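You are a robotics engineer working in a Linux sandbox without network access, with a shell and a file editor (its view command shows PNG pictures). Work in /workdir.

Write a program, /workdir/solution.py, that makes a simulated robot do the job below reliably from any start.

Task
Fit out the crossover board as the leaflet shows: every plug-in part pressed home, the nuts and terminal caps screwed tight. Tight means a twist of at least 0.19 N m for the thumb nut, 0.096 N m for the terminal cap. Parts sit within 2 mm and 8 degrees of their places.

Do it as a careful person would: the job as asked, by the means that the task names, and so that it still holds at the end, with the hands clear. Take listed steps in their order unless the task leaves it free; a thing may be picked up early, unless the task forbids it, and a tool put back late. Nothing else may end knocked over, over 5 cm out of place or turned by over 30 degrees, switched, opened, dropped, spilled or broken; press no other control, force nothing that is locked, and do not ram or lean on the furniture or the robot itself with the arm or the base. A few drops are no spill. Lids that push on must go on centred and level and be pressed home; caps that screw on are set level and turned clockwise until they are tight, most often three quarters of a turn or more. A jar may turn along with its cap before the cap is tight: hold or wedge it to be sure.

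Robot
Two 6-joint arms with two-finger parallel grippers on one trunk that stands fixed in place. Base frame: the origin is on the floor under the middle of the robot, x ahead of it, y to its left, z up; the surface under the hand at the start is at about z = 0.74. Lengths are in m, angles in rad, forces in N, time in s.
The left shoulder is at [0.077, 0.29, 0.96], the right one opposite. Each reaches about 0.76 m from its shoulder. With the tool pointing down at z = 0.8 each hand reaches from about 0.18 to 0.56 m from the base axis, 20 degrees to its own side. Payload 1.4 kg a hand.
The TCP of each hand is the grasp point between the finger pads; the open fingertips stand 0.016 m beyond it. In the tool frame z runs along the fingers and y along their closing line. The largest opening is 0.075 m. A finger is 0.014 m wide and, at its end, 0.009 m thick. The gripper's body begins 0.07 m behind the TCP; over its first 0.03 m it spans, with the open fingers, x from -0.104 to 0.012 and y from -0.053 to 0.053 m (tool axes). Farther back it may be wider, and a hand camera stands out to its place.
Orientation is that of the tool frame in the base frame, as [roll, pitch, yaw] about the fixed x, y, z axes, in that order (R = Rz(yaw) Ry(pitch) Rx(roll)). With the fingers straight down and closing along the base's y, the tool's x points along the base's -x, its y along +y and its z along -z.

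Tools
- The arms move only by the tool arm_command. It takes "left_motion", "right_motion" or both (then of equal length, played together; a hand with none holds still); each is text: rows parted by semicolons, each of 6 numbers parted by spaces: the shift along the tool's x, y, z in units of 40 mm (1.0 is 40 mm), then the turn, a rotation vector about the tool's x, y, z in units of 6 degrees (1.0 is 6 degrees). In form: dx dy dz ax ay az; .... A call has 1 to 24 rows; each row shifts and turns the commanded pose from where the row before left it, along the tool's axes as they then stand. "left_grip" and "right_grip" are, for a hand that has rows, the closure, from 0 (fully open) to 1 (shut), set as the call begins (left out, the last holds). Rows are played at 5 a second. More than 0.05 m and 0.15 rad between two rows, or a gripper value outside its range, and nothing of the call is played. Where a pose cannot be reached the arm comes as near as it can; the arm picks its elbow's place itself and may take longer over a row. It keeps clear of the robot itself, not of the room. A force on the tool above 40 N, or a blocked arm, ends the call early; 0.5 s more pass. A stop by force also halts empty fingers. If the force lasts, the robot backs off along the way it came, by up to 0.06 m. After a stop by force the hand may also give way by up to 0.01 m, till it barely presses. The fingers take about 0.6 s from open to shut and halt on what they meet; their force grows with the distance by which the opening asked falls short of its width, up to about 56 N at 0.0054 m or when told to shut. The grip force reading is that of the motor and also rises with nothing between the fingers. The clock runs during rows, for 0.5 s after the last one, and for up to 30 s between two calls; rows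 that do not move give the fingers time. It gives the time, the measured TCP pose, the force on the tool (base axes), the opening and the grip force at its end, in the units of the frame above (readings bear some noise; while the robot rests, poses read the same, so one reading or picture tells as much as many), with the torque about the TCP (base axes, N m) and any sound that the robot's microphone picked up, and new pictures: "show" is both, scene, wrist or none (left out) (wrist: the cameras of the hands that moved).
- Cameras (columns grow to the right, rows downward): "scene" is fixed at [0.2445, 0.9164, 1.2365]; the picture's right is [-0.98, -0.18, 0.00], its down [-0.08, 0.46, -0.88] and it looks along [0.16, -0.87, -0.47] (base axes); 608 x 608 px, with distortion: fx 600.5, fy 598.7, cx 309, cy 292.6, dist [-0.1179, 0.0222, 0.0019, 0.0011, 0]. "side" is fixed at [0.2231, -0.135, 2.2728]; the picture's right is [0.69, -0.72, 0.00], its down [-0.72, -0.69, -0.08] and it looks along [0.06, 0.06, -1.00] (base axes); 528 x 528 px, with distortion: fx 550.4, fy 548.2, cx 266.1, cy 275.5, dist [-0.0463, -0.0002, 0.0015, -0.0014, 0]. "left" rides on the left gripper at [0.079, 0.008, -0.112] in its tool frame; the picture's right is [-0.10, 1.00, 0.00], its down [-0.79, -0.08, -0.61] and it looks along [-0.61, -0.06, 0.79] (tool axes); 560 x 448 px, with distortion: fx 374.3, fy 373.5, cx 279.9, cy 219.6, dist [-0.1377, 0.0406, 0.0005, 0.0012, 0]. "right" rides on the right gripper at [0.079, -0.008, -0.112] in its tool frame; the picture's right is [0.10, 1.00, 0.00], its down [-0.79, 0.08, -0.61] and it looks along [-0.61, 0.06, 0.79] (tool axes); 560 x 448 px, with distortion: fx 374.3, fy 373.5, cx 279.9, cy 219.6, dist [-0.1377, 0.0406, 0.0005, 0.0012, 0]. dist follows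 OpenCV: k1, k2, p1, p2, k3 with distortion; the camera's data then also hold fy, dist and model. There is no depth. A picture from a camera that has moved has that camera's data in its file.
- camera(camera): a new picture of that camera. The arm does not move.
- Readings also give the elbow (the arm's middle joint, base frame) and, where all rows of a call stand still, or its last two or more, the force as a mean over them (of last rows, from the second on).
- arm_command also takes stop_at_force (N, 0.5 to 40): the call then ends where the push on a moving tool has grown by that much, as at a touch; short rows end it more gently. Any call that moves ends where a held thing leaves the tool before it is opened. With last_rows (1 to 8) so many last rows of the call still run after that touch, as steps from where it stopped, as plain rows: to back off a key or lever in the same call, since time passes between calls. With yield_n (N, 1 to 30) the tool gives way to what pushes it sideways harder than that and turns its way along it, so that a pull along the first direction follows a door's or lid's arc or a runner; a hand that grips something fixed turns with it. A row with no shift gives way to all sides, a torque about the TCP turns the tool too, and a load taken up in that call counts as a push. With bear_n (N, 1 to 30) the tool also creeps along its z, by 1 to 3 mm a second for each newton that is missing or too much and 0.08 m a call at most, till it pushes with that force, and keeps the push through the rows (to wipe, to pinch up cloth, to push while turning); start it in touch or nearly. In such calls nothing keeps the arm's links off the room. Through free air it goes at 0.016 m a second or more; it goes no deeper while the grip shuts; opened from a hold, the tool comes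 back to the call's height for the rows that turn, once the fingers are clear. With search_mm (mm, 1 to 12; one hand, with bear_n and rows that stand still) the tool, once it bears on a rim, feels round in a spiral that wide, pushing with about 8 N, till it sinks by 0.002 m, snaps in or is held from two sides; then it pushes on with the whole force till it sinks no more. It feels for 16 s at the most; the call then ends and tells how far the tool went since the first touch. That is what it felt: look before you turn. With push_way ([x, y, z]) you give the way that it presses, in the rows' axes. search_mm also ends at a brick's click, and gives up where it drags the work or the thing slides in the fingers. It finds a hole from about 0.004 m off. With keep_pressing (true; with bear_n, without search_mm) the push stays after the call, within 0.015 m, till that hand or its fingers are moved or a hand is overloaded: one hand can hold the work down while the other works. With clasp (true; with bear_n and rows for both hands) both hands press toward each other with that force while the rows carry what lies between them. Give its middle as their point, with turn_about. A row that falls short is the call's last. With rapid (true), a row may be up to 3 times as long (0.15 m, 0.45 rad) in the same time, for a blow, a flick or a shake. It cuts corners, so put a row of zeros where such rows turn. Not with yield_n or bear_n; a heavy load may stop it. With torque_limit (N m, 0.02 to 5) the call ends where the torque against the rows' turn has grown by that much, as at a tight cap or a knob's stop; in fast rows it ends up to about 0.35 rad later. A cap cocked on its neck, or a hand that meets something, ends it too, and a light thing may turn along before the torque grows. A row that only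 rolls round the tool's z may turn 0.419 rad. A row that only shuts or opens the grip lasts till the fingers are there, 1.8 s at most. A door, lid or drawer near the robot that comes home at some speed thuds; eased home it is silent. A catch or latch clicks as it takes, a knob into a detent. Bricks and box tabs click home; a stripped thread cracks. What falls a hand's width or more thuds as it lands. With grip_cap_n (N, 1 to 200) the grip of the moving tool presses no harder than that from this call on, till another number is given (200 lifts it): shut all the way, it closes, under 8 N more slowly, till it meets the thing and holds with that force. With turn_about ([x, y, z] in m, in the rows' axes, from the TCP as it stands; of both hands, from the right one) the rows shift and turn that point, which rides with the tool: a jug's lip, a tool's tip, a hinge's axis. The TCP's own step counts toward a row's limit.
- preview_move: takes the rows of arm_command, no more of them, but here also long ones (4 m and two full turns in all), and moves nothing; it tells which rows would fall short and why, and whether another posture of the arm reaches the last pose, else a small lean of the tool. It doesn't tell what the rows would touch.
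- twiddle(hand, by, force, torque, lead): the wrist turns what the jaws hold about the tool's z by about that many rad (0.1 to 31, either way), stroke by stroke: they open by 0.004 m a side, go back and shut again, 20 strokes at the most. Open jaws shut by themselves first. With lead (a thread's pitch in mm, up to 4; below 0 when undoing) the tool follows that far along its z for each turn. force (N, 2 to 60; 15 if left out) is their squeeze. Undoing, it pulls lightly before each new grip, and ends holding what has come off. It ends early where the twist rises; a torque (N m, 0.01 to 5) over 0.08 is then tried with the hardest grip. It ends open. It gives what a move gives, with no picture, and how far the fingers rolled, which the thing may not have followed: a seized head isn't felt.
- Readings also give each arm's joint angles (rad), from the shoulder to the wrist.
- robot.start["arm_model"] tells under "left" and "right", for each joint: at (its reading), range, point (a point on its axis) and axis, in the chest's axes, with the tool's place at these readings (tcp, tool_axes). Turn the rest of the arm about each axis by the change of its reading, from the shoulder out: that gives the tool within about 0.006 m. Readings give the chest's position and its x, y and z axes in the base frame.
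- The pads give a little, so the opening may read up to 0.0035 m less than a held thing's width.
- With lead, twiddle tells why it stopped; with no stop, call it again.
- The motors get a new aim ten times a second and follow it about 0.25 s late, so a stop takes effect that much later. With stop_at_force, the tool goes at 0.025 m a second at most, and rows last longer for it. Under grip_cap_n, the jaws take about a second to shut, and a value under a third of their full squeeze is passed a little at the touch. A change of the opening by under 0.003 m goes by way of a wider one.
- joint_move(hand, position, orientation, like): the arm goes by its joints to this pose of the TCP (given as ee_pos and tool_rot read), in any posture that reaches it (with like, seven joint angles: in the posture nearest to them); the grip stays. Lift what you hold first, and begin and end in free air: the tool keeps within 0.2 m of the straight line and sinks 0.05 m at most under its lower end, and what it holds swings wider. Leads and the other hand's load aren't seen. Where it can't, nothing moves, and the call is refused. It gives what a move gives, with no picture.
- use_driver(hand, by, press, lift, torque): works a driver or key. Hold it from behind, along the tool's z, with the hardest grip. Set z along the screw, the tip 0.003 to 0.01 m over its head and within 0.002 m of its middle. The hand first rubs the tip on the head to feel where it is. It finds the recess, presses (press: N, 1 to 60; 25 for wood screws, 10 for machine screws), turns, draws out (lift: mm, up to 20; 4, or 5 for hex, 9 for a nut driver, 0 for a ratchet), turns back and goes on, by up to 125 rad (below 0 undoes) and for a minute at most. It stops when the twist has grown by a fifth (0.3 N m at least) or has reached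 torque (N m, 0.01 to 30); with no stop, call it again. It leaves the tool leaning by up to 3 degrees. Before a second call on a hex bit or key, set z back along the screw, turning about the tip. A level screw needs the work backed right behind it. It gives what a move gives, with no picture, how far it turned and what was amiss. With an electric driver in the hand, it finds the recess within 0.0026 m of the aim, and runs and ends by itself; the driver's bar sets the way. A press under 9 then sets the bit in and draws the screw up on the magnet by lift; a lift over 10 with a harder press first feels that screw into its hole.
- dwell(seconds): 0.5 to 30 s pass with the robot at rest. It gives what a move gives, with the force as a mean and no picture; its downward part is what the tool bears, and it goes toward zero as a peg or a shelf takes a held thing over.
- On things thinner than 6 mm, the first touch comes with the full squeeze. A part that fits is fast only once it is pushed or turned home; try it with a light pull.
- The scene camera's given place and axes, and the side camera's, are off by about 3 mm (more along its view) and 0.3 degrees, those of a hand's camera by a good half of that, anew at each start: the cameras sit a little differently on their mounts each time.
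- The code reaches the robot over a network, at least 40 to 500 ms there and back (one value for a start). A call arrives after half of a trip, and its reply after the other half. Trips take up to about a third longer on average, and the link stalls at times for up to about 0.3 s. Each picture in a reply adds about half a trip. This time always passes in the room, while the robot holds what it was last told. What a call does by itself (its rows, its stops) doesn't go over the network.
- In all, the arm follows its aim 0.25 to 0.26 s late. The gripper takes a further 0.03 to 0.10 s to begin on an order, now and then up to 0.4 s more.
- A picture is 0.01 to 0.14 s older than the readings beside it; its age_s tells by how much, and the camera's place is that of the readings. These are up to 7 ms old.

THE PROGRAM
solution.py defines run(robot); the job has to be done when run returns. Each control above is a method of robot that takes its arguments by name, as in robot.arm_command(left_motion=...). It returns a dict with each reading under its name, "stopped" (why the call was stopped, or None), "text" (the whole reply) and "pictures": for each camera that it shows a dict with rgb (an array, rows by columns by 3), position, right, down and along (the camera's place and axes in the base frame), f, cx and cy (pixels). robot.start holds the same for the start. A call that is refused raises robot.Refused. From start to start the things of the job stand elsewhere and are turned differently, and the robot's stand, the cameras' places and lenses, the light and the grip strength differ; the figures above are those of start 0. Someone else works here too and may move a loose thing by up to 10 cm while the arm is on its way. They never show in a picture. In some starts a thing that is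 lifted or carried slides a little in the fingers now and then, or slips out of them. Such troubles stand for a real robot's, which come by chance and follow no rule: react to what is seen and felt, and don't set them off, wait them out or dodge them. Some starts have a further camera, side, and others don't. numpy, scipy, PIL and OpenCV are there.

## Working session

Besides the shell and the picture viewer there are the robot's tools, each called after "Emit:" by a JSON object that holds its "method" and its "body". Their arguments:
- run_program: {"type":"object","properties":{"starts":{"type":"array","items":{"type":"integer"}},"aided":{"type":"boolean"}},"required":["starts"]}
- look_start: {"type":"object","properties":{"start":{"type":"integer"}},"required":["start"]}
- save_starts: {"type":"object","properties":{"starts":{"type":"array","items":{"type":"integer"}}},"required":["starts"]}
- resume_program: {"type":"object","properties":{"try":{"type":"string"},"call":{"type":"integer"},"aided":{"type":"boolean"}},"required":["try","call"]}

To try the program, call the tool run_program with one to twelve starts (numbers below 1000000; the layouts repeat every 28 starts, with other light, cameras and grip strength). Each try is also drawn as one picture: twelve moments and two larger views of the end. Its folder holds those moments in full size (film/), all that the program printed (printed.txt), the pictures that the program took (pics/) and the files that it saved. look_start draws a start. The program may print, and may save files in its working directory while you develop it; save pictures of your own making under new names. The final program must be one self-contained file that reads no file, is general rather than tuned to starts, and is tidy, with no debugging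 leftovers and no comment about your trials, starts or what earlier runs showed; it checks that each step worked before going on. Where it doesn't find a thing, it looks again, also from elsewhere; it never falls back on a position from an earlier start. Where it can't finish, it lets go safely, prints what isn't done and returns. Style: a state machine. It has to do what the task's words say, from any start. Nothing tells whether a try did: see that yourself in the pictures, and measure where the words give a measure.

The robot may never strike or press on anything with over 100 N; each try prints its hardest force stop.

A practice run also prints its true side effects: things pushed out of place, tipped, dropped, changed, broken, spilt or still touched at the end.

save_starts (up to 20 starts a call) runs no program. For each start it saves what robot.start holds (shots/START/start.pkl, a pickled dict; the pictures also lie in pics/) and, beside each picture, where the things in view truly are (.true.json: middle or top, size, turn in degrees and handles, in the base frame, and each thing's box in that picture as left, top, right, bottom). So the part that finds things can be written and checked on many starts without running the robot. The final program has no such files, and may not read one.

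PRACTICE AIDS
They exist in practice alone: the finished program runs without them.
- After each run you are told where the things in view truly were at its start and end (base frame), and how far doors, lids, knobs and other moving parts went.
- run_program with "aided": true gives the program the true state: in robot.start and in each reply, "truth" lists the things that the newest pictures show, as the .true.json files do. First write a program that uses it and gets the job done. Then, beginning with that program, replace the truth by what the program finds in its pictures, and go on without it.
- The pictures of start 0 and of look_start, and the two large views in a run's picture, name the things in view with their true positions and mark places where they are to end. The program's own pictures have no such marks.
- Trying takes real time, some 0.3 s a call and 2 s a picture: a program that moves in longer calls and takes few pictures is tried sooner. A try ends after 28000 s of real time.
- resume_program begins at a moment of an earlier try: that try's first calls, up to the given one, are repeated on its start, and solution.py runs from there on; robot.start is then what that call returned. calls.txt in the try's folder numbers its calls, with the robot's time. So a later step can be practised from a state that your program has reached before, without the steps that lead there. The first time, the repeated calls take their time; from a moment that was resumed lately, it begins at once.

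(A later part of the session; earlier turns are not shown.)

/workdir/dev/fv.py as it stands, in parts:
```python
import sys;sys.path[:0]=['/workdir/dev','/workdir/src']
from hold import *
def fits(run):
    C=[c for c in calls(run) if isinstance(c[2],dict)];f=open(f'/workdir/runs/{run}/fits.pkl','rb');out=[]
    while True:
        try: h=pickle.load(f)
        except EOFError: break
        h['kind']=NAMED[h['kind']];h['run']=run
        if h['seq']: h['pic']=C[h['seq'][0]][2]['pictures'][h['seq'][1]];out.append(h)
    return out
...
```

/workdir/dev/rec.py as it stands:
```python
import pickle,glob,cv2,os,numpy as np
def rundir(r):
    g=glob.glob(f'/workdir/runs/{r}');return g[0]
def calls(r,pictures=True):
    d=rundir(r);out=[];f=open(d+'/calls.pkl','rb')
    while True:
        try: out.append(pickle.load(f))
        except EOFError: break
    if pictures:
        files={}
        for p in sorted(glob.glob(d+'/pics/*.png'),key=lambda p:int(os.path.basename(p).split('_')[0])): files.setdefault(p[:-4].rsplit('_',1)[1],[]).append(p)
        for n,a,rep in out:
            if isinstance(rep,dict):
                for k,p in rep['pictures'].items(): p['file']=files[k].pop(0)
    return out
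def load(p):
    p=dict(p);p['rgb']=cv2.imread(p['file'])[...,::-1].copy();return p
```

View /workdir/dev/t.png

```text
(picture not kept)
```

```bash
cd /workdir && cat src/m_fit.py
```

```text
from l_work import *


# ------------------------------------------------------------------- fitting

LIGHT_GRIP = 10


def chance_to_enter(kind, guesses, spots, blur):
    """The chance that a part goes in at each of the spots, if the right one is each of the guesses (x, y and turn)."""
    off = np.abs(guesses - spots[..., None, :])
    miss = np.hypot(off[..., 0] + off[..., 2] * kind.pitch / 2, off[..., 1])
    return 0.45 - 0.45 * np.tanh((miss - (1.1 if kind.pitch else 1.5 if kind.torque else 2.2)) / blur)


class Fitter(Handler):
    """Plugs parts in, sets them on their studs and screws them down."""

    @staticmethod
    def offset(arm, pose):
        """Where the part in the hand is from a pose: x, y and turn, and its height."""
        off = untwist(inv(pose) @ arm.pose @ arm.load.in_hand)
        return off[[0, 1, 5]], off[2]

    def touch_down(self, arm, pose, spot, top, bottom):
        """Lower the part at a spot near the pose, from the height top until it rests or reaches the height bottom."""
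        part = arm.load
        heights = np.concatenate([[top] * 2, np.arange(top, bottom, -2.0), [bottom]])
        path = arm.solve(pose @ shift([[*spot[:2], z] for z in heights]) @ turn(2, spot[2]) @ inv(part.in_hand))
        aims = arm.aims(np.vstack([pace({arm: np.array([arm.joints, path[0]])}, 0.4)[arm], path]))
        strain = arm.strain(path[-1], part.in_hand[:3, 3], [0, 0, -1.5])
        self.play({arm: np.vstack([aims, aims[-1] + np.outer([0.5, 1], strain)])}, hold=2)

    @property
    def has_snapped(self):
        return self.sounds.count('snap') > self.sounds.count('pop')

    def press_home(self, arm, pose):
        """Press a plug-in part that rests on its socket, and tell whether it has snapped in."""
        point, rest = arm.load.in_hand[:3, 3], self.offset(arm, pose)[1]
        for force in (17, 26):
            self.press(arm, point, [0, 0, -force])
            if self.has_snapped or self.offset(arm, pose)[1] > rest - 0.2 * force - 2:
                break
        self.press(arm, point, [0, 0, -1])
        return self.has_snapped

    def slip_over(self, arm, place, pose):
        """Let a coil slide down its stud, with a wiggle where it sticks; tell whether it has taken the stud."""
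        (spot, height), wiggles = self.offset(arm, pose), [3 * EX, -3 * EX, 3 * EY, -3 * EY]
        while height > 2.5:
            self.touch_down(arm, pose, spot, height, max(height - 10, -1))
            before, (spot, height) = height, self.offset(arm, pose)
            if height > before - 2:
                if height > place.lift - 8 or not wiggles:
                    break
                spot += wiggles.pop()
        return height < 14

    def find_way_in(self, arm, place, pose):
        """Set the part down at the likeliest spots, one after the other, until it goes into its socket or onto its stud.

        A nut or cap first feels the top of its stud, so that it shows when it sinks below that."""
        kind, lift, self.sounds = place.kind, place.lift, []
        turn_doubt = (2.5 if kind.round else 1.2) * DEG * bool(kind.pitch)
        guesses = np.clip(self.random.standard_t(4, (1500, 3)), -4, 4) * [1.1, 1.1, turn_doubt]
        weights, bias, spot = np.ones(len(guesses)), np.zeros(3), np.zeros(3)
        highest, bottom = lift - 2.5, lift - (2 if kind.pitch else 6)
        if kind.torque:
            self.touch_down(arm, pose, 5 * (inv(pose) @ arm.pose)[:3, 1] * [1, 1, 0], lift + 7, bottom - 1)
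            highest = self.offset(arm, pose)[1]
            bottom = highest - 6
        for _ in range(10):
            self.touch_down(arm, pose, spot + bias, lift + 7, bottom)
            landed, height = self.offset(arm, pose)
            chances, highest = chance_to_enter(kind, guesses, landed, 0.5), max(highest, height)
            worth = chances @ weights > 0.2 * np.max(chance_to_enter(kind, guesses, guesses[:200], 1.0) @ weights)
            if kind.torque:
                if height + 2 < highest < lift + 5:
                    return
            elif not kind.pitch:
                if height < lift - 3 and self.slip_over(arm, place, pose):
                    return
            elif arm.adrift or (height < highest - 3 and not self.has_snapped):
                break
            elif worth and self.press_home(arm, pose):
                return
            if worth or not kind.pitch:
                weights *= 1 - chances
            bias = np.clip(bias + 0.5 * (spot - landed), [-4, -4, -4 * DEG], [4, 4, 4 * DEG])
            spot = guesses[np.argmax(chance_to_enter(kind, guesses, guesses[:200], 1.0) @ weights)]
        arm.load.oriented = kind in COILS
        raise Trouble(f'the {kind.name} does not go in')

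    def put_in(self, arm, place):
        """Take the part in the hand to its place; a nut or cap is given its first turn."""
        part, kind, before = arm.load, place.kind, arm.load.in_hand
        (cost,), (pose,), (span,) = self.fitting(arm, place, Grasps(kind, inv(before)[None]))
        if not np.isfinite(cost):
            raise Trouble(f'the {kind.name} cannot be fitted from this grasp')
        reply = self.go_alone(arm, arm.solve(shift([0, 0, place.lift + 15]) @ pose @ inv(before)))
        moved = self.check_hold(arm, self.look(arm, reply))
        if (moved and part.failures < 3) or not (part.steady or part.failures):
            raise Trouble(f'the {kind.name} has moved in the fingers')
        arm.clear_opening = arm.opening
        self.find_way_in(arm, place, pose)
        if kind.torque:
            entered = shift([0, 0, self.offset(arm, pose)[1]]) @ pose
            self.swing(arm, entered, inv(part.in_hand), 0, -span, push=2, speed=1, torque_limit=0.1)
        self.press(arm, part.in_hand[:3, 3], [0, 0, 0])
        self.let_go(arm)
        part.pose, part.place, part.rough = shift([0, 0, kind.thread]) @ pose, place, False
        return self.look(arm, self.withdraw(arm, show='wrist'))

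    def swing(self, arm, pose, grasp, start, end, push=0.0, wait=0, speed=1.8, **options):
        """Turn the hand round a part at the pose, after wait rows for the fingers; returns the reply."""
        rows = pace({arm: arm.solve(pose @ turn(2, np.linspace(start, end, 20)) @ grasp)}, speed)[arm]
        aims = arm.aims(rows) + arm.strain(rows, inv(grasp)[:3, 3], [0, 0, -push])
        return self.play({arm: np.vstack([arm.aim] * wait + [aims])}, hold=1, rapid=speed > 1,
                         expected=['torque grew', 'left the tool'], **options)

    @staticmethod
    def swung(arm, pose, grasp):
        """How far the hand has turned clockwise from the pose."""
        now = inv(pose) @ arm.pose @ inv(grasp)
        return (0.5 - np.arctan2(now[1, 0], now[0, 0])) % (2 * np.pi) - 0.5

    def screw_down(self, part):
        """Turn a nut or cap that sits on its stud, stroke by stroke, until it is tight."""
        place, kind = part.place, part.kind
        grasps, options = head_grasps(kind), []
        for arm in self.arms:
            costs, poses, spans = self.fitting(arm, place, grasps)
            best = np.argmin(costs + grasps.cost)
            options.append((costs[best] + grasps.cost[best], arm, grasps.poses[best], poses[best], spans[best]))
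        cost, arm, grasp, seat, span = min(options, key=lambda option: option[0])
        if not np.isfinite(cost):
            raise Trouble(f'the {kind.name} is out of reach')
        height, wide = part.pose[2, 3] - seat[2, 3], kind.size[0] + 2 * MARGINS[0]
        part.pose = pose = shift([0, 0, height]) @ seat
        self.look(arm, self.go_alone(arm, arm.solve(pose @ grasp @ shift([0, 0, -APPROACH])), wide))
        self.close_in(arm, part, grasp)
        arm.trim = np.eye(4)
        torque = 1.6 * kind.torque + 0.1
        for stroke in range(int((height + 3) / kind.lead * 2 * np.pi / span) + 3):
            reply = self.swing(arm, pose, grasp, 0, -span, push=1.5 * (stroke == 0), wait=4,
                               grips={arm: 0}, grip_cap_n=LIGHT_GRIP, torque_limit=0.1)
            if arm.opening < kind.size[0] - 5:
                raise Trouble(f'the {kind.name} is not on its stud')
            if reply['stopped'] or height < -1:
                if self.wrench(arm, pose, grasp, span, torque):
                    part.pose = place.pose
                    return self.look(arm, self.withdraw(arm, show='wrist'))
                torque = max(0.9 * torque, 1.4 * kind.torque)
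            angle = self.swung(arm, pose, grasp)
            height -= kind.lead * angle / (2 * np.pi)
            part.pose = pose = shift([0, 0, max(height, 0)]) @ seat
            self.swing(arm, pose, grasp, -angle, 0, wait=2, grips={arm: wide})
        raise Trouble(f'the {kind.name} does not get tight')

    def wrench(self, arm, pose, grasp, span, torque):
        """Twist slowly with the full grip for as long as the stroke lasts; tell whether the part stands up to the torque."""
        self.grip(arm, 0, grip_cap_n=FULL_GRIP, hold=2)
        angle, stopped = self.swung(arm, pose, grasp), False
        for _ in range(8):
            if angle > span - 10 * DEG or arm.opening < 4:
                break
            reply = self.swing(arm, pose, grasp, -angle, -min(angle + 40 * DEG, span), speed=0.25, torque_limit=torque)
            before, angle, stops = angle, self.swung(arm, pose, grasp), 'torque grew' in (reply['stopped'] or '')
            if stopped and stops and angle - before < 6 * DEG:
                return True
            stopped = stops
        return False
```

```bash
cd /workdir && grep -n -B7 -A3 "^!!!" runs/039_start146/log.txt | cut -c1-150 | head -90
```

```text
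26-    pick right closing [0.5, 0.87, -0.0] z [-0.09, 0.05, -1.0] at [1.1, -0.6, 12.9] down -0.98
27-    refit #76 0.57 [-0.4, 0.0, -0.0, -0.1, -0.1, 0.1]
28-    took #82 right [44.0, 44.0] 43.0
29-    refit #83 0.76 [0.7, -0.6, 0.2, -3.5, -6.3, 0.0]
30-      hold 0.41 MOVED UNSTEADY [0.7, -0.6, 0.2, -3.5, -6.3, 0.0] TRUE [-0.8, 0.9, 1.0] yaw 23 tilt 0 vs 3
31-#83 t196 cpu16 EXAMINE 
32-    #85 [] stopped in row 18 (right hand): the arm was blocked; the commanded pose is now the measured one
33:!!! EXAMINE: a move was stopped in row 18 (right hand): the arm was blocked; the commanded pose is now the measured one
34-#85 t202 cpu16 RECOVER 
35-#86 t203 cpu16 EXAMINE 
36-    refit #91 0.74 [0.0, 0.1, -0.1, -0.2, -0.8, -0.0]
--
262-      hold 0.63   [-0.1, 0.0, -0.2, 0.0, 0.0, -0.0] TRUE [-0.6, 0.5, 1.0] yaw 0 tilt 90 vs 91
263-#452 t1317 cpu32 DECIDE 
264-    pass closing [1.0, 0.0, 0.0] z [0.0, -0.21, -0.98] at [0.0, 2.4, 11.2]
265-    refit #455 0.75 [0.9, -0.2, -0.3, 0.1, 0.5, 0.0]
266-      hold 0.74   [0.2, -0.2, 0.2, 0.0, 0.1, 0.0] TRUE [-0.8, 0.5, 0.9] yaw -0 tilt 70 vs 71
267-    refit #455 0.79 [-1.3, -0.7, 0.8, 0.3, -0.0, 0.5]
268-    #459 [] stopped in row 2 (right hand): the arm was blocked; the commanded pose is now the measured one
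269:!!! DECIDE: a move was stopped in row 2 (right hand): the arm was blocked; the commanded pose is now the measured one
270-#459 t1332 cpu33 RECOVER 
271-#461 t1335 cpu33 EXAMINE 
272-    refit #464 0.8 [0.9, -0.0, -0.5, 0.1, 1.5, 0.0]
--
280-      hold 0.73   [0.0, -0.1, -0.0, 0.0, 0.1, -0.0] TRUE [-0.9, -0.7, 1.1] yaw 0 tilt 54 vs 54
281-    refit #465 0.71 [1.2, 2.7, 1.9, -0.8, -0.1, 0.3]
282-    took #475 right [16.0, 16.0] 14.8
283-    refit #477 0.76 [-0.1, -0.7, -1.0, 0.8, -0.2, 0.0]
284-      hold 0.55  UNSTEADY [-0.2, 0.2, 0.2, -0.0, -0.0, -0.0] TRUE [-2.5, 0.6, -2.0] yaw -1 tilt 53 vs 53
285-#477 t1361 cpu33 EXAMINE 
286-    #479 [] stopped in row 13 (right hand): the arm was blocked; the commanded pose is now the measured one
287:!!! EXAMINE: a move was stopped in row 13 (right hand): the arm was blocked; the commanded pose is now the measured one
288-#479 t1366 cpu33 RECOVER 
289-#480 t1368 cpu33 EXAMINE 
290-    refit #486 0.81 [0.1, -0.8, -1.1, 0.3, -0.0, 0.1]
--
363-    #561 [] stopped in row 2 (right hand): the arm was blocked; the commanded pose is now the measured one
364-    settle #561 [-0.6, 0.9, 2.6]
365-    #563 [] stopped in row 2 (right hand): the arm was blocked; the commanded pose is now the measured one
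366-    #564 [] stopped in row 2 (right hand): the arm was blocked; the commanded pose is now the measured one
367-    #565 [] stopped in row 2 (right hand): the arm was blocked; the commanded pose is now the measured one
368-    took #565 right [22.0, 22.0] 20.2
369-    #567 [] stopped in row 4 (right hand): the arm was blocked; the commanded pose is now the measured one
370:!!! DECIDE: a move was stopped in row 4 (right hand): the arm was blocked; the commanded pose is now the measured one
371-#567 t1537 cpu41 RECOVER 
372-#569 t1541 cpu41 EXAMINE 
373-    refit #573 0.83 [-0.2, -0.1, 0.3, -0.3, 0.2, 0.0]
--
510-    pass closing [-1.0, 0.0, 0.0] z [0.0, 0.21, -0.98] at [-0.0, -3.2, 15.0]
511-    refit #742 0.72 [0.2, -0.0, -0.3, -0.0, -3.7, -0.0]
512-      hold 0.63   [-0.0, -0.0, -0.1, -0.0, -0.0, -0.0] TRUE [-0.6, 0.4, 2.2] yaw 0 tilt 51 vs 51
513-    refit #742 0.68 [-1.0, 1.8, 1.5, -0.3, 0.0, -0.1]
514-    settle #746 [-0.7, 1.0, 1.4]
515-    took #750 right [10.0, 10.0] 8.8
516-    #752 [] stopped in row 7 (right hand): the arm was blocked; the commanded pose is now the measured one
517:!!! DECIDE: a move was stopped in row 7 (right hand): the arm was blocked; the commanded pose is now the measured one
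518-#752 t1872 cpu50 RECOVER 
519-#754 t1876 cpu50 EXAMINE 
520-    refit #758 0.75 [-0.1, 0.3, 0.7, 0.0, -0.1, -0.0]
```

```bash
cd /workdir && n=$(grep -n "LOCATE load" runs/039_start140/log.txt | head -1 | cut -d: -f1); sed -n "$n,\$p" runs/039_start140/log.txt | cut -c1-170 | head -90; grep -n "seen box" runs/039_start140/log.txt
```

```text
#722 t1788 cpu52 LOCATE load plug
    measure load plug 2 True [225.4, 34.4, -5.6] up [-0.0, 0.01, 1.0] score 0.8 rough 
    measure load plug 3 True [228.7, 36.9, -6.2] up [-1.0, -0.0, -0.0] score 0.67  
#727 t1800 cpu53 PICK 
    pick left closing [-0.16, -0.96, -0.24] z [0.75, 0.04, -0.66] at [-13.6, -2.7, 15.4] down -0.75
    refit #728 0.56 [-0.4, -3.0, -3.4, 0.8, -0.1, 0.1]
    settle #736 [-3.3, 2.4, -7.4]
    settle #741 [-0.6, 1.1, -3.0]
!!! PICK: the fingers have missed the load plug
#742 t1831 cpu58 RECOVER 
#745 t1836 cpu58 LOCATE load plug
    measure load plug 2 True [244.2, 41.2, -3.2] up [0.0, -0.0, 1.0] score 0.87 rough 
    measure load plug 3 True [246.2, 30.6, -3.7] up [-1.0, -0.01, 0.0] score 0.82  
#750 t1850 cpu59 PICK 
!!! PICK: the load plug cannot be reached
#750 t1850 cpu64 RECOVER 
#751 t1857 cpu64 LOCATE load plug
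    measure load plug 2 True [246.8, 28.1, 3.9] up [0.02, -1.0, -0.0] score 0.68 rough 
    measure load plug 3 True [241.5, 27.1, 3.5] up [-0.01, -1.0, 0.01] score 0.63  
#755 t1865 cpu65 PICK 
    pick left closing [1.0, 0.0, 0.0] z [0.0, 0.76, -0.65] at [0.0, -18.5, 19.8] down -0.77
    refit #757 0.55 [0.7, -0.5, -2.5, 0.0, 0.5, -0.1]
    settle #765 [-0.3, 0.6, 1.4]
!!! PICK: the fingers have missed the load plug
#766 t1884 cpu66 RECOVER 
#769 t1889 cpu66 LOCATE load plug
    measure load plug 2 False [244.1, 27.7, 4.0] up [-0.01, -1.0, 0.01] score 0.63  
    measure load plug 3 True [241.4, 39.3, -5.3] up [-1.0, 0.0, 0.01] score 0.68  
#775 t1904 cpu67 PICK 
!!! PICK: the load plug cannot be reached
#775 t1904 cpu72 RECOVER 
#776 t1911 cpu72 LOCATE load plug
    measure load plug 2 True [244.9, 42.6, -3.4] up [0.0, -0.01, 1.0] score 0.7 rough 
    measure load plug 3 False [244.9, 42.6, -3.4] up [0.0, -0.01, 1.0] score 0.7 rough 
#781 t1926 cpu73 SEARCH load plug
    stock 6 [('load p', [233.0, 3.0], 1.3)]
#792 t1949 cpu73 LOCATE load plug
    measure load plug 2 False [232.9, 3.0, -5.4] up [0.0, 0.0, 1.0] score 0.3 rough 
    measure load plug 3 False [232.9, 3.0, -5.4] up [0.0, 0.0, 1.0] score 0.3 rough 
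#796 t1962 cpu74 SEARCH load plug
    stock 26 [('load p', [-46.0, 172.0], 1.5)]
#833 t2044 cpu79 LOCATE load plug
    measure load plug 2 True [-44.1, 178.8, 4.8] up [-0.03, -1.0, -0.01] score 0.91 rough 
    measure load plug 3 True [-46.2, 171.7, 11.6] up [-0.01, -0.0, 1.0] score 1.08  
#836 t2054 cpu80 PICK 
    pick right closing [1.0, 0.0, 0.0] z [0.0, -0.34, -0.94] at [0.0, 6.2, 8.3] down -0.94
    refit #838 0.75 [0.4, 0.6, -0.1, -0.2, 0.0, -0.1]
    took #846 right [18.0, 18.0] 16.8
    refit #847 0.7 [-0.3, 0.7, -2.5, 3.3, -0.2, 0.2]
      hold 0.35 MOVED UNSTEADY [-0.3, 0.7, -2.5, 3.3, -0.2, 0.2] TRUE [-0.2, 0.7, 1.0] yaw -0 tilt 2 vs 3
#847 t2073 cpu81 EXAMINE 
    refit #850 0.77 [0.4, -0.2, -0.4, -3.0, 0.0, -0.3]
      hold 0.68   [0.2, 0.0, -0.0, 0.3, 0.0, -0.1] TRUE [0.4, -0.3, 0.2] yaw -1 tilt 56 vs 57
    refit #850 0.81 [0.3, -0.7, 0.3, -1.1, 0.0, 0.8]
    refit #850 0.66 [0.2, 0.2, -0.5, 0.6, 0.0, -0.2]
      hold 0.66   [0.1, 0.4, -0.5, 0.2, 0.0, -0.0] TRUE [0.0, -0.7, 0.5] yaw 0 tilt 56 vs 56
      top [4.0, -1.0]
    examined [0.3, -0.3, -0.3, -0.5, 0.0, -0.1]
#850 t2079 cpu82 DECIDE 
#850 t2079 cpu82 FIT 
    refit #852 0.69 [-0.0, -0.3, -0.1, 0.3, -0.1, -0.0]
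      hold 0.68   [0.0, -0.0, 0.0, 0.1, -0.0, -0.0] TRUE [-0.2, -0.3, 1.3] yaw 0 tilt 0 vs 0
    hover right learned True trim [0.2, -0.0, -0.0, 0.0, 0.0, 0.1] tool z [0.0, 0.39, -0.92]
    touch #853 aim [0.0, 0.0, 0.0] got [0.4, 0.2, 0.2] z 6.4 TRUE [-0.0, -0.0, 0.8] yaw -0 tilt 1 vs 0
    #855 ['heard: snap'] 
      press True [0.7, 1.0, 0.1] z -0.3 TRUE [0.2, 0.8, 1.5] yaw -0 tilt 1 vs 1
    release right off [-0.1, -1.5, 0.1] tool x [0.0, -0.92, -0.39] z [0.01, 0.39, -0.92]
    seen load p True 1 0.7 0.03 [0.1, -0.1, -0.1] h 0.0 TRUE [-0.4, -0.2, 1.2] yaw -0 tilt 1 vs 0
#859 t2097 cpu82 REVIEW 
    seen thumb  True 2 0.8 0.92 [-0.3, 0.2, 0.3] h 0.0 TRUE [-0.4, -0.2, 0.6] yaw -5 tilt 0 vs 0
    seen film c True 2 0.8 0.93 [-0.0, -0.9, 0.7] h 0.0 TRUE [-0.4, -1.2, 1.6] yaw -0 tilt 2 vs 0
    seen power  True 2 0.78 0.84 [0.1, -0.2, -0.8] h 0.0 TRUE [-0.4, -0.2, 1.1] yaw -0 tilt 0 vs 0
    seen box ca False 2 0.79 0.13 [0.0, 0.2, -0.2] h 0.0 TRUE [-0.4, -0.2, 1.1] yaw -0 tilt 1 vs 0
    seen box ca False 3 0.83 0.15 [0.0, 0.2, -0.6] h 0.0 TRUE [-0.4, -0.2, 1.1] yaw -0 tilt 1 vs 0
!!! REVIEW: the box capacitor is not in its place
    seen large  True 2 0.77 0.93 [0.2, -0.0, -0.0] h 0.0 TRUE [-0.4, -0.2, 1.1] yaw -67 tilt 0 vs 0
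    seen cement True 2 0.75 0.56 [-0.0, 0.1, -1.0] h 0.0 TRUE [-0.4, -0.2, 1.1] yaw -0 tilt 0 vs 0
    seen thumb  True 2 0.74 0.96 [-0.3, -0.0, 0.1] h 0.0 TRUE [-0.4, -0.2, 0.6] yaw -79 tilt 0 vs 0
    seen can ca True 2 0.87 0.22 [0.1, -0.0, -0.2] h 0.0 TRUE [-0.5, -0.2, 1.1] yaw -0 tilt 0 vs 0
    seen film c True 2 0.81 0.9 [0.0, 0.3, -0.8] h 0.0 TRUE [-0.4, -0.2, 1.6] yaw -0 tilt 0 vs 0
    seen tweete True 2 0.67 0.5 [0.1, -0.1, 0.1] h 0.0 TRUE [-0.5, -0.2, 1.1] yaw -0 tilt 0 vs 0
    seen medium True 2 0.81 0.72 [-0.1, -0.8, -0.3] h 0.0 TRUE [-0.4, -1.2, 1.1] yaw 53 tilt 0 vs 0
    seen cement True 2 0.77 0.6 [-0.0, 0.2, -1.0] h 0.0 TRUE [-0.4, -0.2, 1.1] yaw -0 tilt 0 vs 0
    seen thumb  True 2 0.85 0.91 [0.2, 0.0, -0.4] h 0.0 TRUE [-0.5, -0.2, 0.6] yaw -21 tilt 0 vs 0
    seen link p True 2 0.72 0.81 [0.3, -0.3, -0.7] h 0.0 TRUE [-0.5, -0.2, 1.1] yaw -0 tilt 0 vs 0
    seen small  True 2 0.72 0.51 [-0.3, -0.1, -0.6] h 0.0 TRUE [-1.5, -1.2, 1.1] yaw -32 tilt 0 vs 0
    seen red te True 2 0.71 0.72 [-0.3, -0.0, 0.3] h 0.0 
    seen black  True 2 0.77 0.62 [0.3, 0.1, -0.2] h 0.0 
    seen load p True 2 0.79 0.11 [-0.2, -0.3, -0.4] h 0.0 TRUE [-0.5, -0.2, 1.1] yaw -0 tilt 1 vs 0
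#872 t2124 cpu84 LOCATE box capacitor
310:    seen box ca True 1 0.75 0.65 [0.3, -0.1, 0.1] h 0.0 TRUE [-0.4, -0.2, 1.1] yaw -0 tilt 1 vs 0
575:    seen box ca False 2 0.79 0.13 [0.0, 0.2, -0.2] h 0.0 TRUE [-0.4, -0.2, 1.1] yaw -0 tilt 1 vs 0
576:    seen box ca False 3 0.83 0.15 [0.0, 0.2, -0.6] h 0.0 TRUE [-0.4, -0.2, 1.1] yaw -0 tilt 1 vs 0
599:    seen box ca True 2 0.69 0.46 [-0.2, -0.1, -0.0] h -0.4 TRUE [-1.3, -0.1, 1.5] yaw 0 tilt 1 vs 4
```

```bash
cd /workdir && cat dev/fv.py; cat > dev/t145.py <<'E'
import sys;sys.path[:0]=['/workdir/dev','/workdir/src']
from rec import *
run=sys.argv[1];C=calls(run);ims=[]
for i in map(int,sys.argv[2:]):
    for j in range(i,i+3):
        r=C[j][2]
        if isinstance(r,dict) and r['pictures']:
            for k,p in r['pictures'].items():
                im=cv2.imread(p['file']);cv2.putText(im,f'{j} {k}',(5,20),0,0.7,(0,255,255),2);ims.append(im)
            break
while len(ims)%3: ims.append(0*ims[0])
cv2.imwrite('dev/t.png',np.vstack([np.hstack(ims[i:i+3]) for i in range(0,len(ims),3)]))
E
python dev/t145.py 039_start140 723 725 728 860 862 864
```

```text
import sys;sys.path[:0]=['/workdir/dev','/workdir/src']
from hold import *
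def fits(run):
    C=[c for c in calls(run) if isinstance(c[2],dict)];f=open(f'/workdir/runs/{run}/fits.pkl','rb');out=[]
    while True:
        try: h=pickle.load(f)
        except EOFError: break
        h['kind']=NAMED[h['kind']];h['run']=run
        if h['seq']: h['pic']=C[h['seq'][0]][2]['pictures'][h['seq'][1]];out.append(h)
    return out
def fview(h):
    p=load(h['pic']);v=View(p,h['view']);v.free=np.unpackbits(h['free']).reshape(v.rgb.shape[:2]);v.hands=[Hand(*x) for x in h['hands']];return v
if __name__=='__main__':
    ims=[]
    for h in fits(sys.argv[1]):
        if int(sys.argv[2])<=h['n']<=int(sys.argv[3]):
            v=fview(h);im=crop(v,h['post'][:3,3],h['kind'],[h['prior'],h['post']],half=28)
            if 'g' in sys.argv[4:]: im=(255*(im/255)**0.5).astype(np.uint8)
            cv2.putText(im,f"#{h['n']} {h['support']:.2f}",(3,14),0,0.5,(0,255,255),1);ims.append(im)
    sheet(ims[:15],'/workdir/dev/t.png',5)
```

View /workdir/dev/t.png

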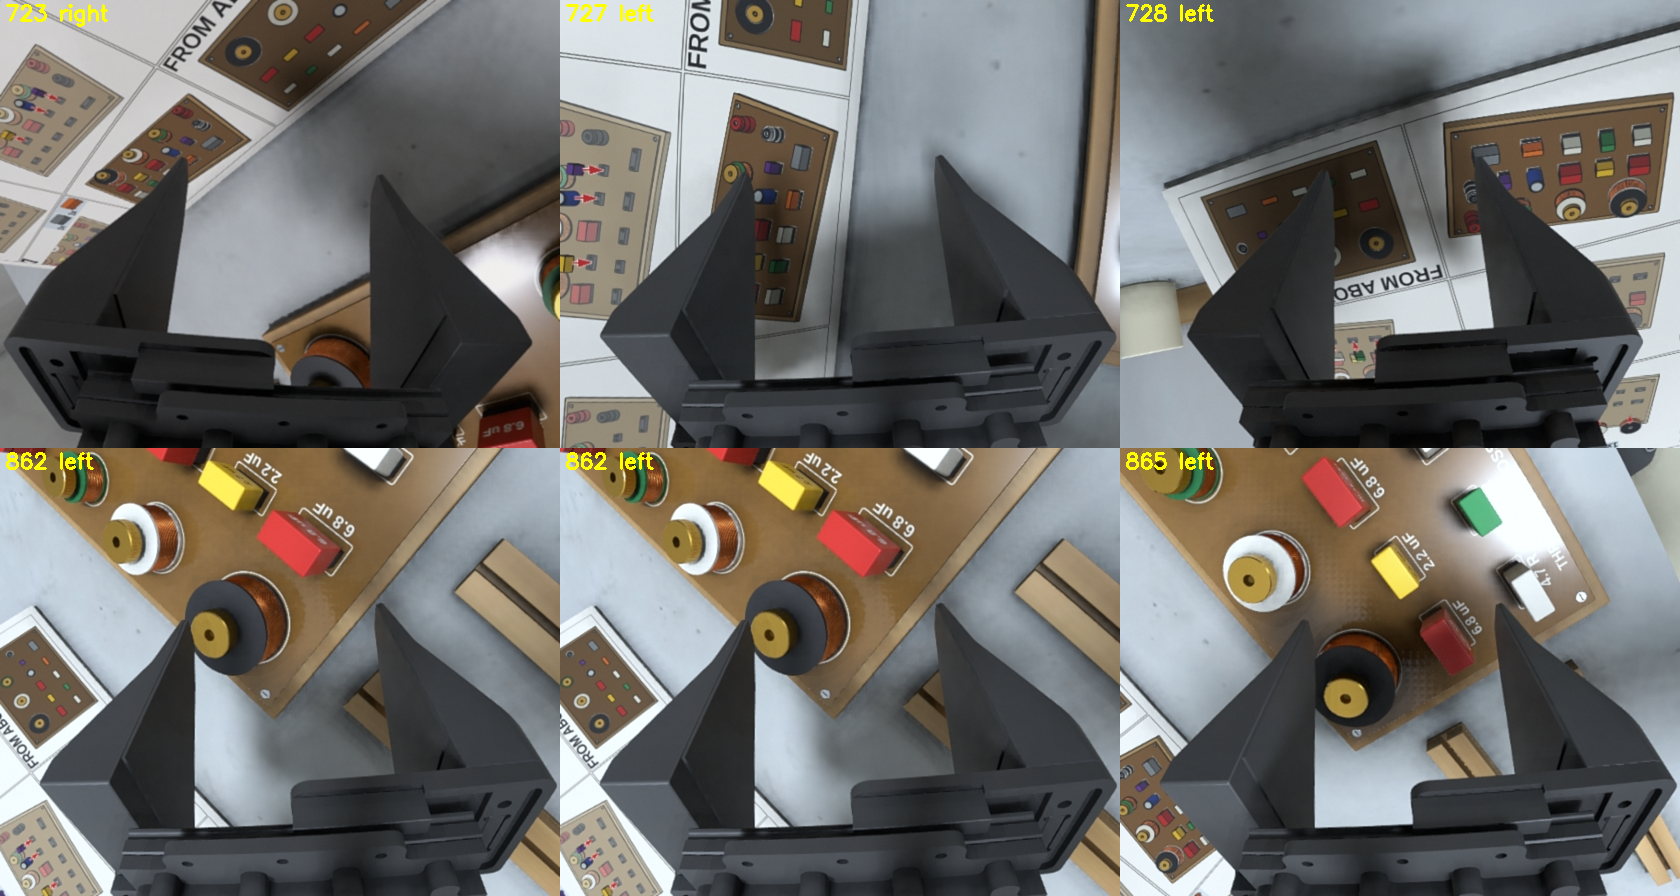

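```bash
cd /workdir && export OMP_NUM_THREADS=1 OPENBLAS_NUM_THREADS=1; cat dev/layouts.py | head -40; head -22 runs/039_start140/log.txt | cut -c1-250; grep -h "leaflet" runs/039_start1*/log.txt | cut -c1-120 | head -50
```

```text
import sys;sys.path[:0]=['/workdir/dev','/workdir/src']
from n_main import *
import pickle,glob,json
class Fake:
    class Refused(Exception): pass
    def __init__(s,n): s.start=pickle.load(open(f'/workdir/shots/{n}/start.pkl','rb'))
def setboard(m,B):
    c=m.calibration;c.state[:3]=(np.array(B)-c.USUAL[:3])/c.SPREAD[:3];c.arms=c.unpack(c.state)
if __name__=='__main__':
  out={}
  for s in range(28):
    R=Fake(s);best=[]
    for bx in (350,400,450,500):
        for by in (-130,-80,-30,20,70,120):
            sc=0
            for name,p in R.start['pictures'].items():
                if name not in('scene','side'): continue
                v=View(p,camera_pose(p))
                def brown(x0,x1,y0,y1):
                    g=np.stack(np.meshgrid(np.arange(x0,x1,6.),np.arange(y0,y1,6.),752),-1).reshape(-1,3)+[bx,by,0]
                    c=sample(v.rgb.astype(np.float32),v.project(g))+3;return np.sum(np.clip(np.log(c[:,0]/c[:,2]),0,0.7)-0.35)
                sc+=brown(-98,98,-152,152)+brown(26,54,185,435)+brown(-64,-36,185,435)
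            best.append((sc,bx,by))
    _,bx,by=max(best)
    m=Fitter(R);setboard(m,[bx,by,756]);m.find_leaflet([],0)
    T={}
    for f in glob.glob(f'/workdir/shots/{s}/pics/*.true.json'):
        for t in json.load(open(f))['things']: T[(t['name'],tuple(t['centre']))]=t
    P=np.array([t['centre'] for t in T.values()])*1000-[bx,by,756]
    print(s,bx,by,m.leaflet[:2,3].round(),round(np.arctan2(m.leaflet[1,0],m.leaflet[0,0])/DEG),'x',P[:,0].min().round(),P[:,0].max().round(),'y',P[:,1].min().round(),P[:,1].max().round(),'tilts',sorted({t['tilt'] for t in T.values()}))
    out[s]=(bx,by,m.leaflet,list(T.values()))
  pickle.dump(out,open('/workdir/dev/layouts.pkl','wb'))
#0 t0 cpu0 FIND_BOARD 
#14 t27 cpu3 SURVEY 
    stock 38 [('thumb ', [-70.0, -242.0], 2.5), ('thumb ', [123.0, -405.0], 2.5), ('film c', [172.0, 138.0], 2.4), ('thumb ', [58.0, -192.0], 2.4), ('link p', [176.0, 245.0], 2.4), ('can ca', [-100.0, 194.0], 2.3), ('power ', [88.0, 458.0], 2.3), ('s
#48 t103 cpu13 LOCATE large coil
    measure large coil 2 True [-81.8, -487.4, -3.2] up [-0.01, -0.01, 1.0] score 1.36  oriented
#50 t116 cpu13 PICK 
    pick right closing [-0.26, 0.97, 0.0] z [0.34, 0.09, -0.93] at [-4.0, -1.1, 10.9] down -0.94
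    refit #51 0.71 [0.5, -1.1, 0.0, 0.2, -0.5, 0.0]
    took #60 right [56.0, 56.0] 54.7
    refit #61 0.72 [0.4, 0.0, -0.2, 1.0, -2.3, 0.0]
      hold 0.76   [0.2, -0.0, 0.3, 0.1, -0.3, 0.0] TRUE [-0.7, 1.7, 0.0] yaw -67 tilt 0 vs 0
#61 t135 cpu14 DECIDE 
#61 t135 cpu14 FIT 
    refit #63 0.74 [0.1, 0.1, -0.4, 0.9, -2.3, 0.0]
      hold 0.66   [0.0, -0.0, 0.0, 0.1, -0.2, 0.0] TRUE [-0.5, -0.1, 1.5] yaw -67 tilt 1 vs 0
    hover right learned True trim [0.1, 1.0, 0.3, -0.1, -0.0, -0.0] tool z [0.24, 0.25, -0.94]
    touch #64 aim [0.0, 0.0, 0.0] got [-0.7, 0.0, 0.0] z 24.1 TRUE [0.4, -0.7, 2.0] yaw -67 tilt 0 vs 0
    touch #65 aim [-0.7, 0.0, 0.0] got [-0.7, 0.8, 0.1] z 6.0 TRUE [0.8, -1.4, 2.0] yaw -67 tilt 0 vs 0
    touch #66 aim [-0.7, 0.8, 0.1] got [0.4, 1.0, 0.1] z -0.7 TRUE [-0.0, -1.1, 1.7] yaw -67 tilt 0 vs 0
    release right off [0.1, 0.5, -0.8] tool x [-0.66, -0.66, -0.35] z [0.25, 0.25, -0.94]
    seen large  True 1 0.75 0.89 [0.2, -0.2, -0.5] h 0.0 TRUE [-0.1, -0.0, 1.0] yaw -67 tilt 0 vs 0
#69 t156 cpu14 LOCATE medium coil
```

```bash
cd /workdir && cat src/b_model.py; cat src/g_space.py | head -50
```

```text
from a_geom import *
from dataclasses import dataclass


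# ------------------------------------------------------------------ the kit
# Board frame: origin in the middle of the printed face, x towards the coils, y towards the rails.

TABLE = -16.0
TABLE_FRONT = -150.0
SOCKET_TOP = 9.0
PIN_LENGTH = 8.0


@dataclass(frozen=True)
class Kind:
    """A sort of part. Its frame lies in the middle of the body: z up when fitted, y along the pins' row.

    Pitch is the distance between its pins; a screwed part goes down by lead in a turn, and by thread in all."""
    name: str
    size: tuple
    colour: str
    pitch: float = 0.0
    round: bool = False
    torque: float = 0.0
    lead: float = 0.0
    thread: float = 0.0
    hub: float = 0.0
    weight: float = 0.0

    @property
    def half(self):
        return np.array(self.size) / 2

    @property
    def bevel(self):
        return 0.9 if self.pitch or self.torque else 0.3

    @property
    def flank(self):
        """From which height to which the part has its full width."""
        return self.hub - self.half[2], self.half[2]


LARGE_COIL = Kind('large coil', (56, 56, 26), 'black', round=True, weight=2.1)
MEDIUM_COIL = Kind('medium coil', (44, 44, 22), 'white', round=True, weight=1.3)
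SMALL_COIL = Kind('small coil', (34, 34, 18), 'green', round=True, weight=0.7)
NUT = Kind('thumb nut', (26, 26, 13), 'brass', round=True, torque=0.19, lead=0.8, thread=5, hub=4)
RED_CAP = Kind('red terminal cap', (21, 21, 20), 'red', round=True, torque=0.096, lead=1.1, thread=3.3)
BLACK_CAP = Kind('black terminal cap', (21, 21, 20), 'black', round=True, torque=0.096, lead=1.1, thread=3.3)
FILM = Kind('film capacitor', (16, 31, 25), 'red', 22.5)
BOX = Kind('box capacitor', (13, 26, 20), 'yellow', 15)
CAN = Kind('can capacitor', (22, 22, 32), 'blue', 10, round=True)
LINK = Kind('link plug', (12, 16, 22), 'purple', 8)
CEMENT = Kind('cement resistor', (12, 26, 26), 'white', 18)
POWER = Kind('power resistor', (12, 20, 30), 'green', 12.5)
FUSE = Kind('tweeter fuse', (10, 29, 20), 'orange', 20)
LOAD = Kind('load plug', (18, 36, 22), 'grey', 26)
COILS = (LARGE_COIL, MEDIUM_COIL, SMALL_COIL)

# The edges of turned parts: radius, height, and the slopes of the normals on both sides of the edge.
CAP_RINGS = [(10.9, -10, -90, 0), (11, 3, 0, 0), (10.4, 8.1, 0, 45), (9, 10, 45, 90), (3.4, 10, 90, 90), (2, 10, 90, 90),
             (2.3, -10, -90, -90)]
RINGS = {CAN: [(9.6, -16, -90, -45), (11, -14.6, -45, 0), (11, 14.6, 0, 45), (8.5, 16.1, 90, 90)],
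         NUT: [(13, -2.5, -90, 0), (13, 6.5, 0, 90), (3.2, 6.5, 90, 90), (7.7, -6.5, -90, -55), (4.2, -6.5, -90, -90)],
         RED_CAP: CAP_RINGS, BLACK_CAP: CAP_RINGS}


@dataclass(frozen=True)
class Place:
    """Where a part belongs: on a seat at (x, y, z), with the top of its stud or socket at mouth."""
    kind: Kind
    x: float
    y: float
    z: float = SOCKET_TOP
    mouth: float = SOCKET_TOP

    @property
    def pose(self):
        return shift([self.x, self.y, self.z + self.kind.half[2]])

    @property
    def lift(self):
        """How far above its seat the part rests when it misses its stud or socket."""
        return self.mouth - self.z + PIN_LENGTH * bool(self.kind.pitch)


LEAFLET_STEPS = [
    [Place(LARGE_COIL, 55, 105, 0, 36), Place(MEDIUM_COIL, 55, 20, 0, 32), Place(SMALL_COIL, 55, -55, 0, 28)],
    [Place(NUT, 55, 105, 26, 36), Place(NUT, 55, 20, 22, 32), Place(NUT, 55, -55, 18, 28),
     Place(RED_CAP, 62, -124, 12, 21), Place(BLACK_CAP, 4, -124, 12, 21)],
    [Place(FILM, -10, 115), Place(FILM, -10, 15)],
    [Place(BOX, -10, 65), Place(CAN, -10, -35), Place(LINK, -10, -78)],
    [Place(CEMENT, -62, 115), Place(POWER, -62, 65), Place(CEMENT, -62, 15)],
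    [Place(FUSE, -62, -40), Place(LOAD, -62, -105)],
]
PLACES = [place for step in LEAFLET_STEPS for place in step]
KINDS = list(dict.fromkeys(place.kind for place in PLACES))
SOCKETS = [place for place in PLACES if place.kind.pitch]
RAIL_X, RAIL_Y, RAIL_WIDTH = (40.0, -50.0), (185.0, 435.0), 32.0


class Solid:
    """A box, or a cylinder about its z axis."""

    def __init__(self, pose, half, round=False):
        self.pose, self.half, self.round = pose, np.array(half, float), round
        self.centre, self.extent = pose[:3, 3], np.abs(pose[:3, :3]) @ self.half

    def distance(self, points):
        p = np.abs((points - self.pose[:3, 3]) @ self.pose[:3, :3])
        if self.round:
            d = np.stack([np.hypot(p[..., 0], p[..., 1]) - self.half[0], p[..., 2] - self.half[2]], -1)
        else:
            d = p - self.half
        return norm(np.maximum(d, 0)) + np.minimum(d.max(-1), 0)

    def hides(self, eye, points, margin=0.0):
        """Whether the lines of sight from the eye to the points pass through the solid."""
        start = (eye - self.pose[:3, 3]) @ self.pose[:3, :3]
        way = (points - eye) @ self.pose[:3, :3] + 1e-9
        half = self.half + margin
        a, b = (-half - start) / way, (half - start) / way
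        near, far = np.minimum(a, b).max(-1), np.maximum(a, b).min(-1)
        if self.round:
            square = np.sum(way[..., :2] ** 2, -1)
            middle = -(way[..., :2] @ start[:2]) / square
            spread = middle ** 2 - (start[:2] @ start[:2] - half[0] ** 2) / square
            root = np.sqrt(np.maximum(spread, 0))
            near, far = np.maximum(near, middle - root), np.minimum(far, middle + root)
        return (near < far) & (near < 1) & (far > 0)


def block(x, y, z, round=False):
    low, high = np.transpose([x, y, z]).astype(float)
    return Solid(shift((low + high) / 2), (high - low) / 2, round)


def post(x, y, radius, top):
    return block((x - radius, x + radius), (y - radius, y + radius), (0, top), True)


BOARD = [block((-103, 103), (-158, 158), (TABLE, -4)), block((-95, 95), (-150, 150), (TABLE, 0))]
RAILS = [block((x - RAIL_WIDTH / 2, x + RAIL_WIDTH / 2), RAIL_Y, (TABLE, 0)) for x in RAIL_X]
FITTINGS = ([block((s.x - 5, s.x + 5), (s.y - s.kind.pitch / 2 - 4, s.y + s.kind.pitch / 2 + 4), (0, SOCKET_TOP))
             for s in SOCKETS]
            + [post(p.x, p.y, 2.5, p.mouth) for p in PLACES if p.kind.torque]
            + [post(p.x, p.y, 11, p.z) for p in PLACES if p.kind in (RED_CAP, BLACK_CAP)])
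from f_paint import *


# --------------------------------------------------------------- free space

TABLE_TOP = block((TABLE_FRONT - 5, 900), (-1500, 1500), (TABLE - 40, TABLE))
BEAM = block((-200, 170), (-445, 445), (790, 860))
BACK_OF_BENCH = block((365, 700), (-900, 900), (TABLE, 110))
LINK_BALLS = [(0, 0.5, 42), (0, 1, 48), (1, 0.25, 40), (1, 0.5, 36), (1, 0.75, 36), (1, 1, 44), (2, 1, 40)]


def place_balls(pose, balls):
    centres = apply(pose, balls[..., :3])
    return np.concatenate([centres, np.broadcast_to(balls[..., 3:], centres.shape[:-1] + (1,))], -1)


def link_balls(joints):
    """An arm up to its wrist as balls, from the arm's base."""
    points = arm_points(joints)
    centres = [points[..., k, :] * (1 - share) + points[..., k + 1, :] * share for k, share, _ in LINK_BALLS]
    outward = -(turn(2, joints[..., 0]) @ turn(1, joints[..., 1:4].sum(-1)))[..., :3, 0]
    centres += [points[..., 3, :] + 72 * outward, 0.7 * points[..., 2, :] + 0.3 * points[..., 3, :] + 55 * outward]
    radii = np.array([ball[2] for ball in LINK_BALLS] + [44, 36])
    centres = np.stack(centres, -2)
    return np.concatenate([centres, np.broadcast_to(radii[:, None], centres.shape[:-1] + (1,))], -1)


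def part_balls(kind):
    """Points on the corners, edges and pins of a part."""
    points = body_edges(kind)[0][:, -1]
    if kind.pitch:
        points = np.vstack([points, [[0, y, -kind.half[2] - PIN_LENGTH] for y in (kind.pitch / 2, -kind.pitch / 2)]])
    return np.c_[points, np.ones(len(points))]


def gaps(balls, solids, reach=30.0):
    """The smallest distance of each set of balls from the solids, as far as reach."""
    flat = balls.reshape(-1, 4)
    best = np.full(len(flat), reach)
    low, high = (flat[:, :3] - flat[:, 3:] - reach).T.copy(), (flat[:, :3] + flat[:, 3:] + reach).T.copy()
    lowest, highest = low.min(1, initial=np.inf), high.max(1, initial=-np.inf)
    for solid in solids:
        bottom, top = solid.centre - solid.extent, solid.centre + solid.extent
        if np.all(lowest < top) and np.all(highest > bottom):
            near = np.flatnonzero((low[2] < top[2]) & (low[1] < top[1]) & (high[1] > bottom[1])
                                  & (low[0] < top[0]) & (high[0] > bottom[0]))
            best[near] = np.minimum(best[near], solid.distance(flat[near, :3]) - flat[near, 3])
    return best.reshape(balls.shape[:-1]).min(-1, initial=reach)
```

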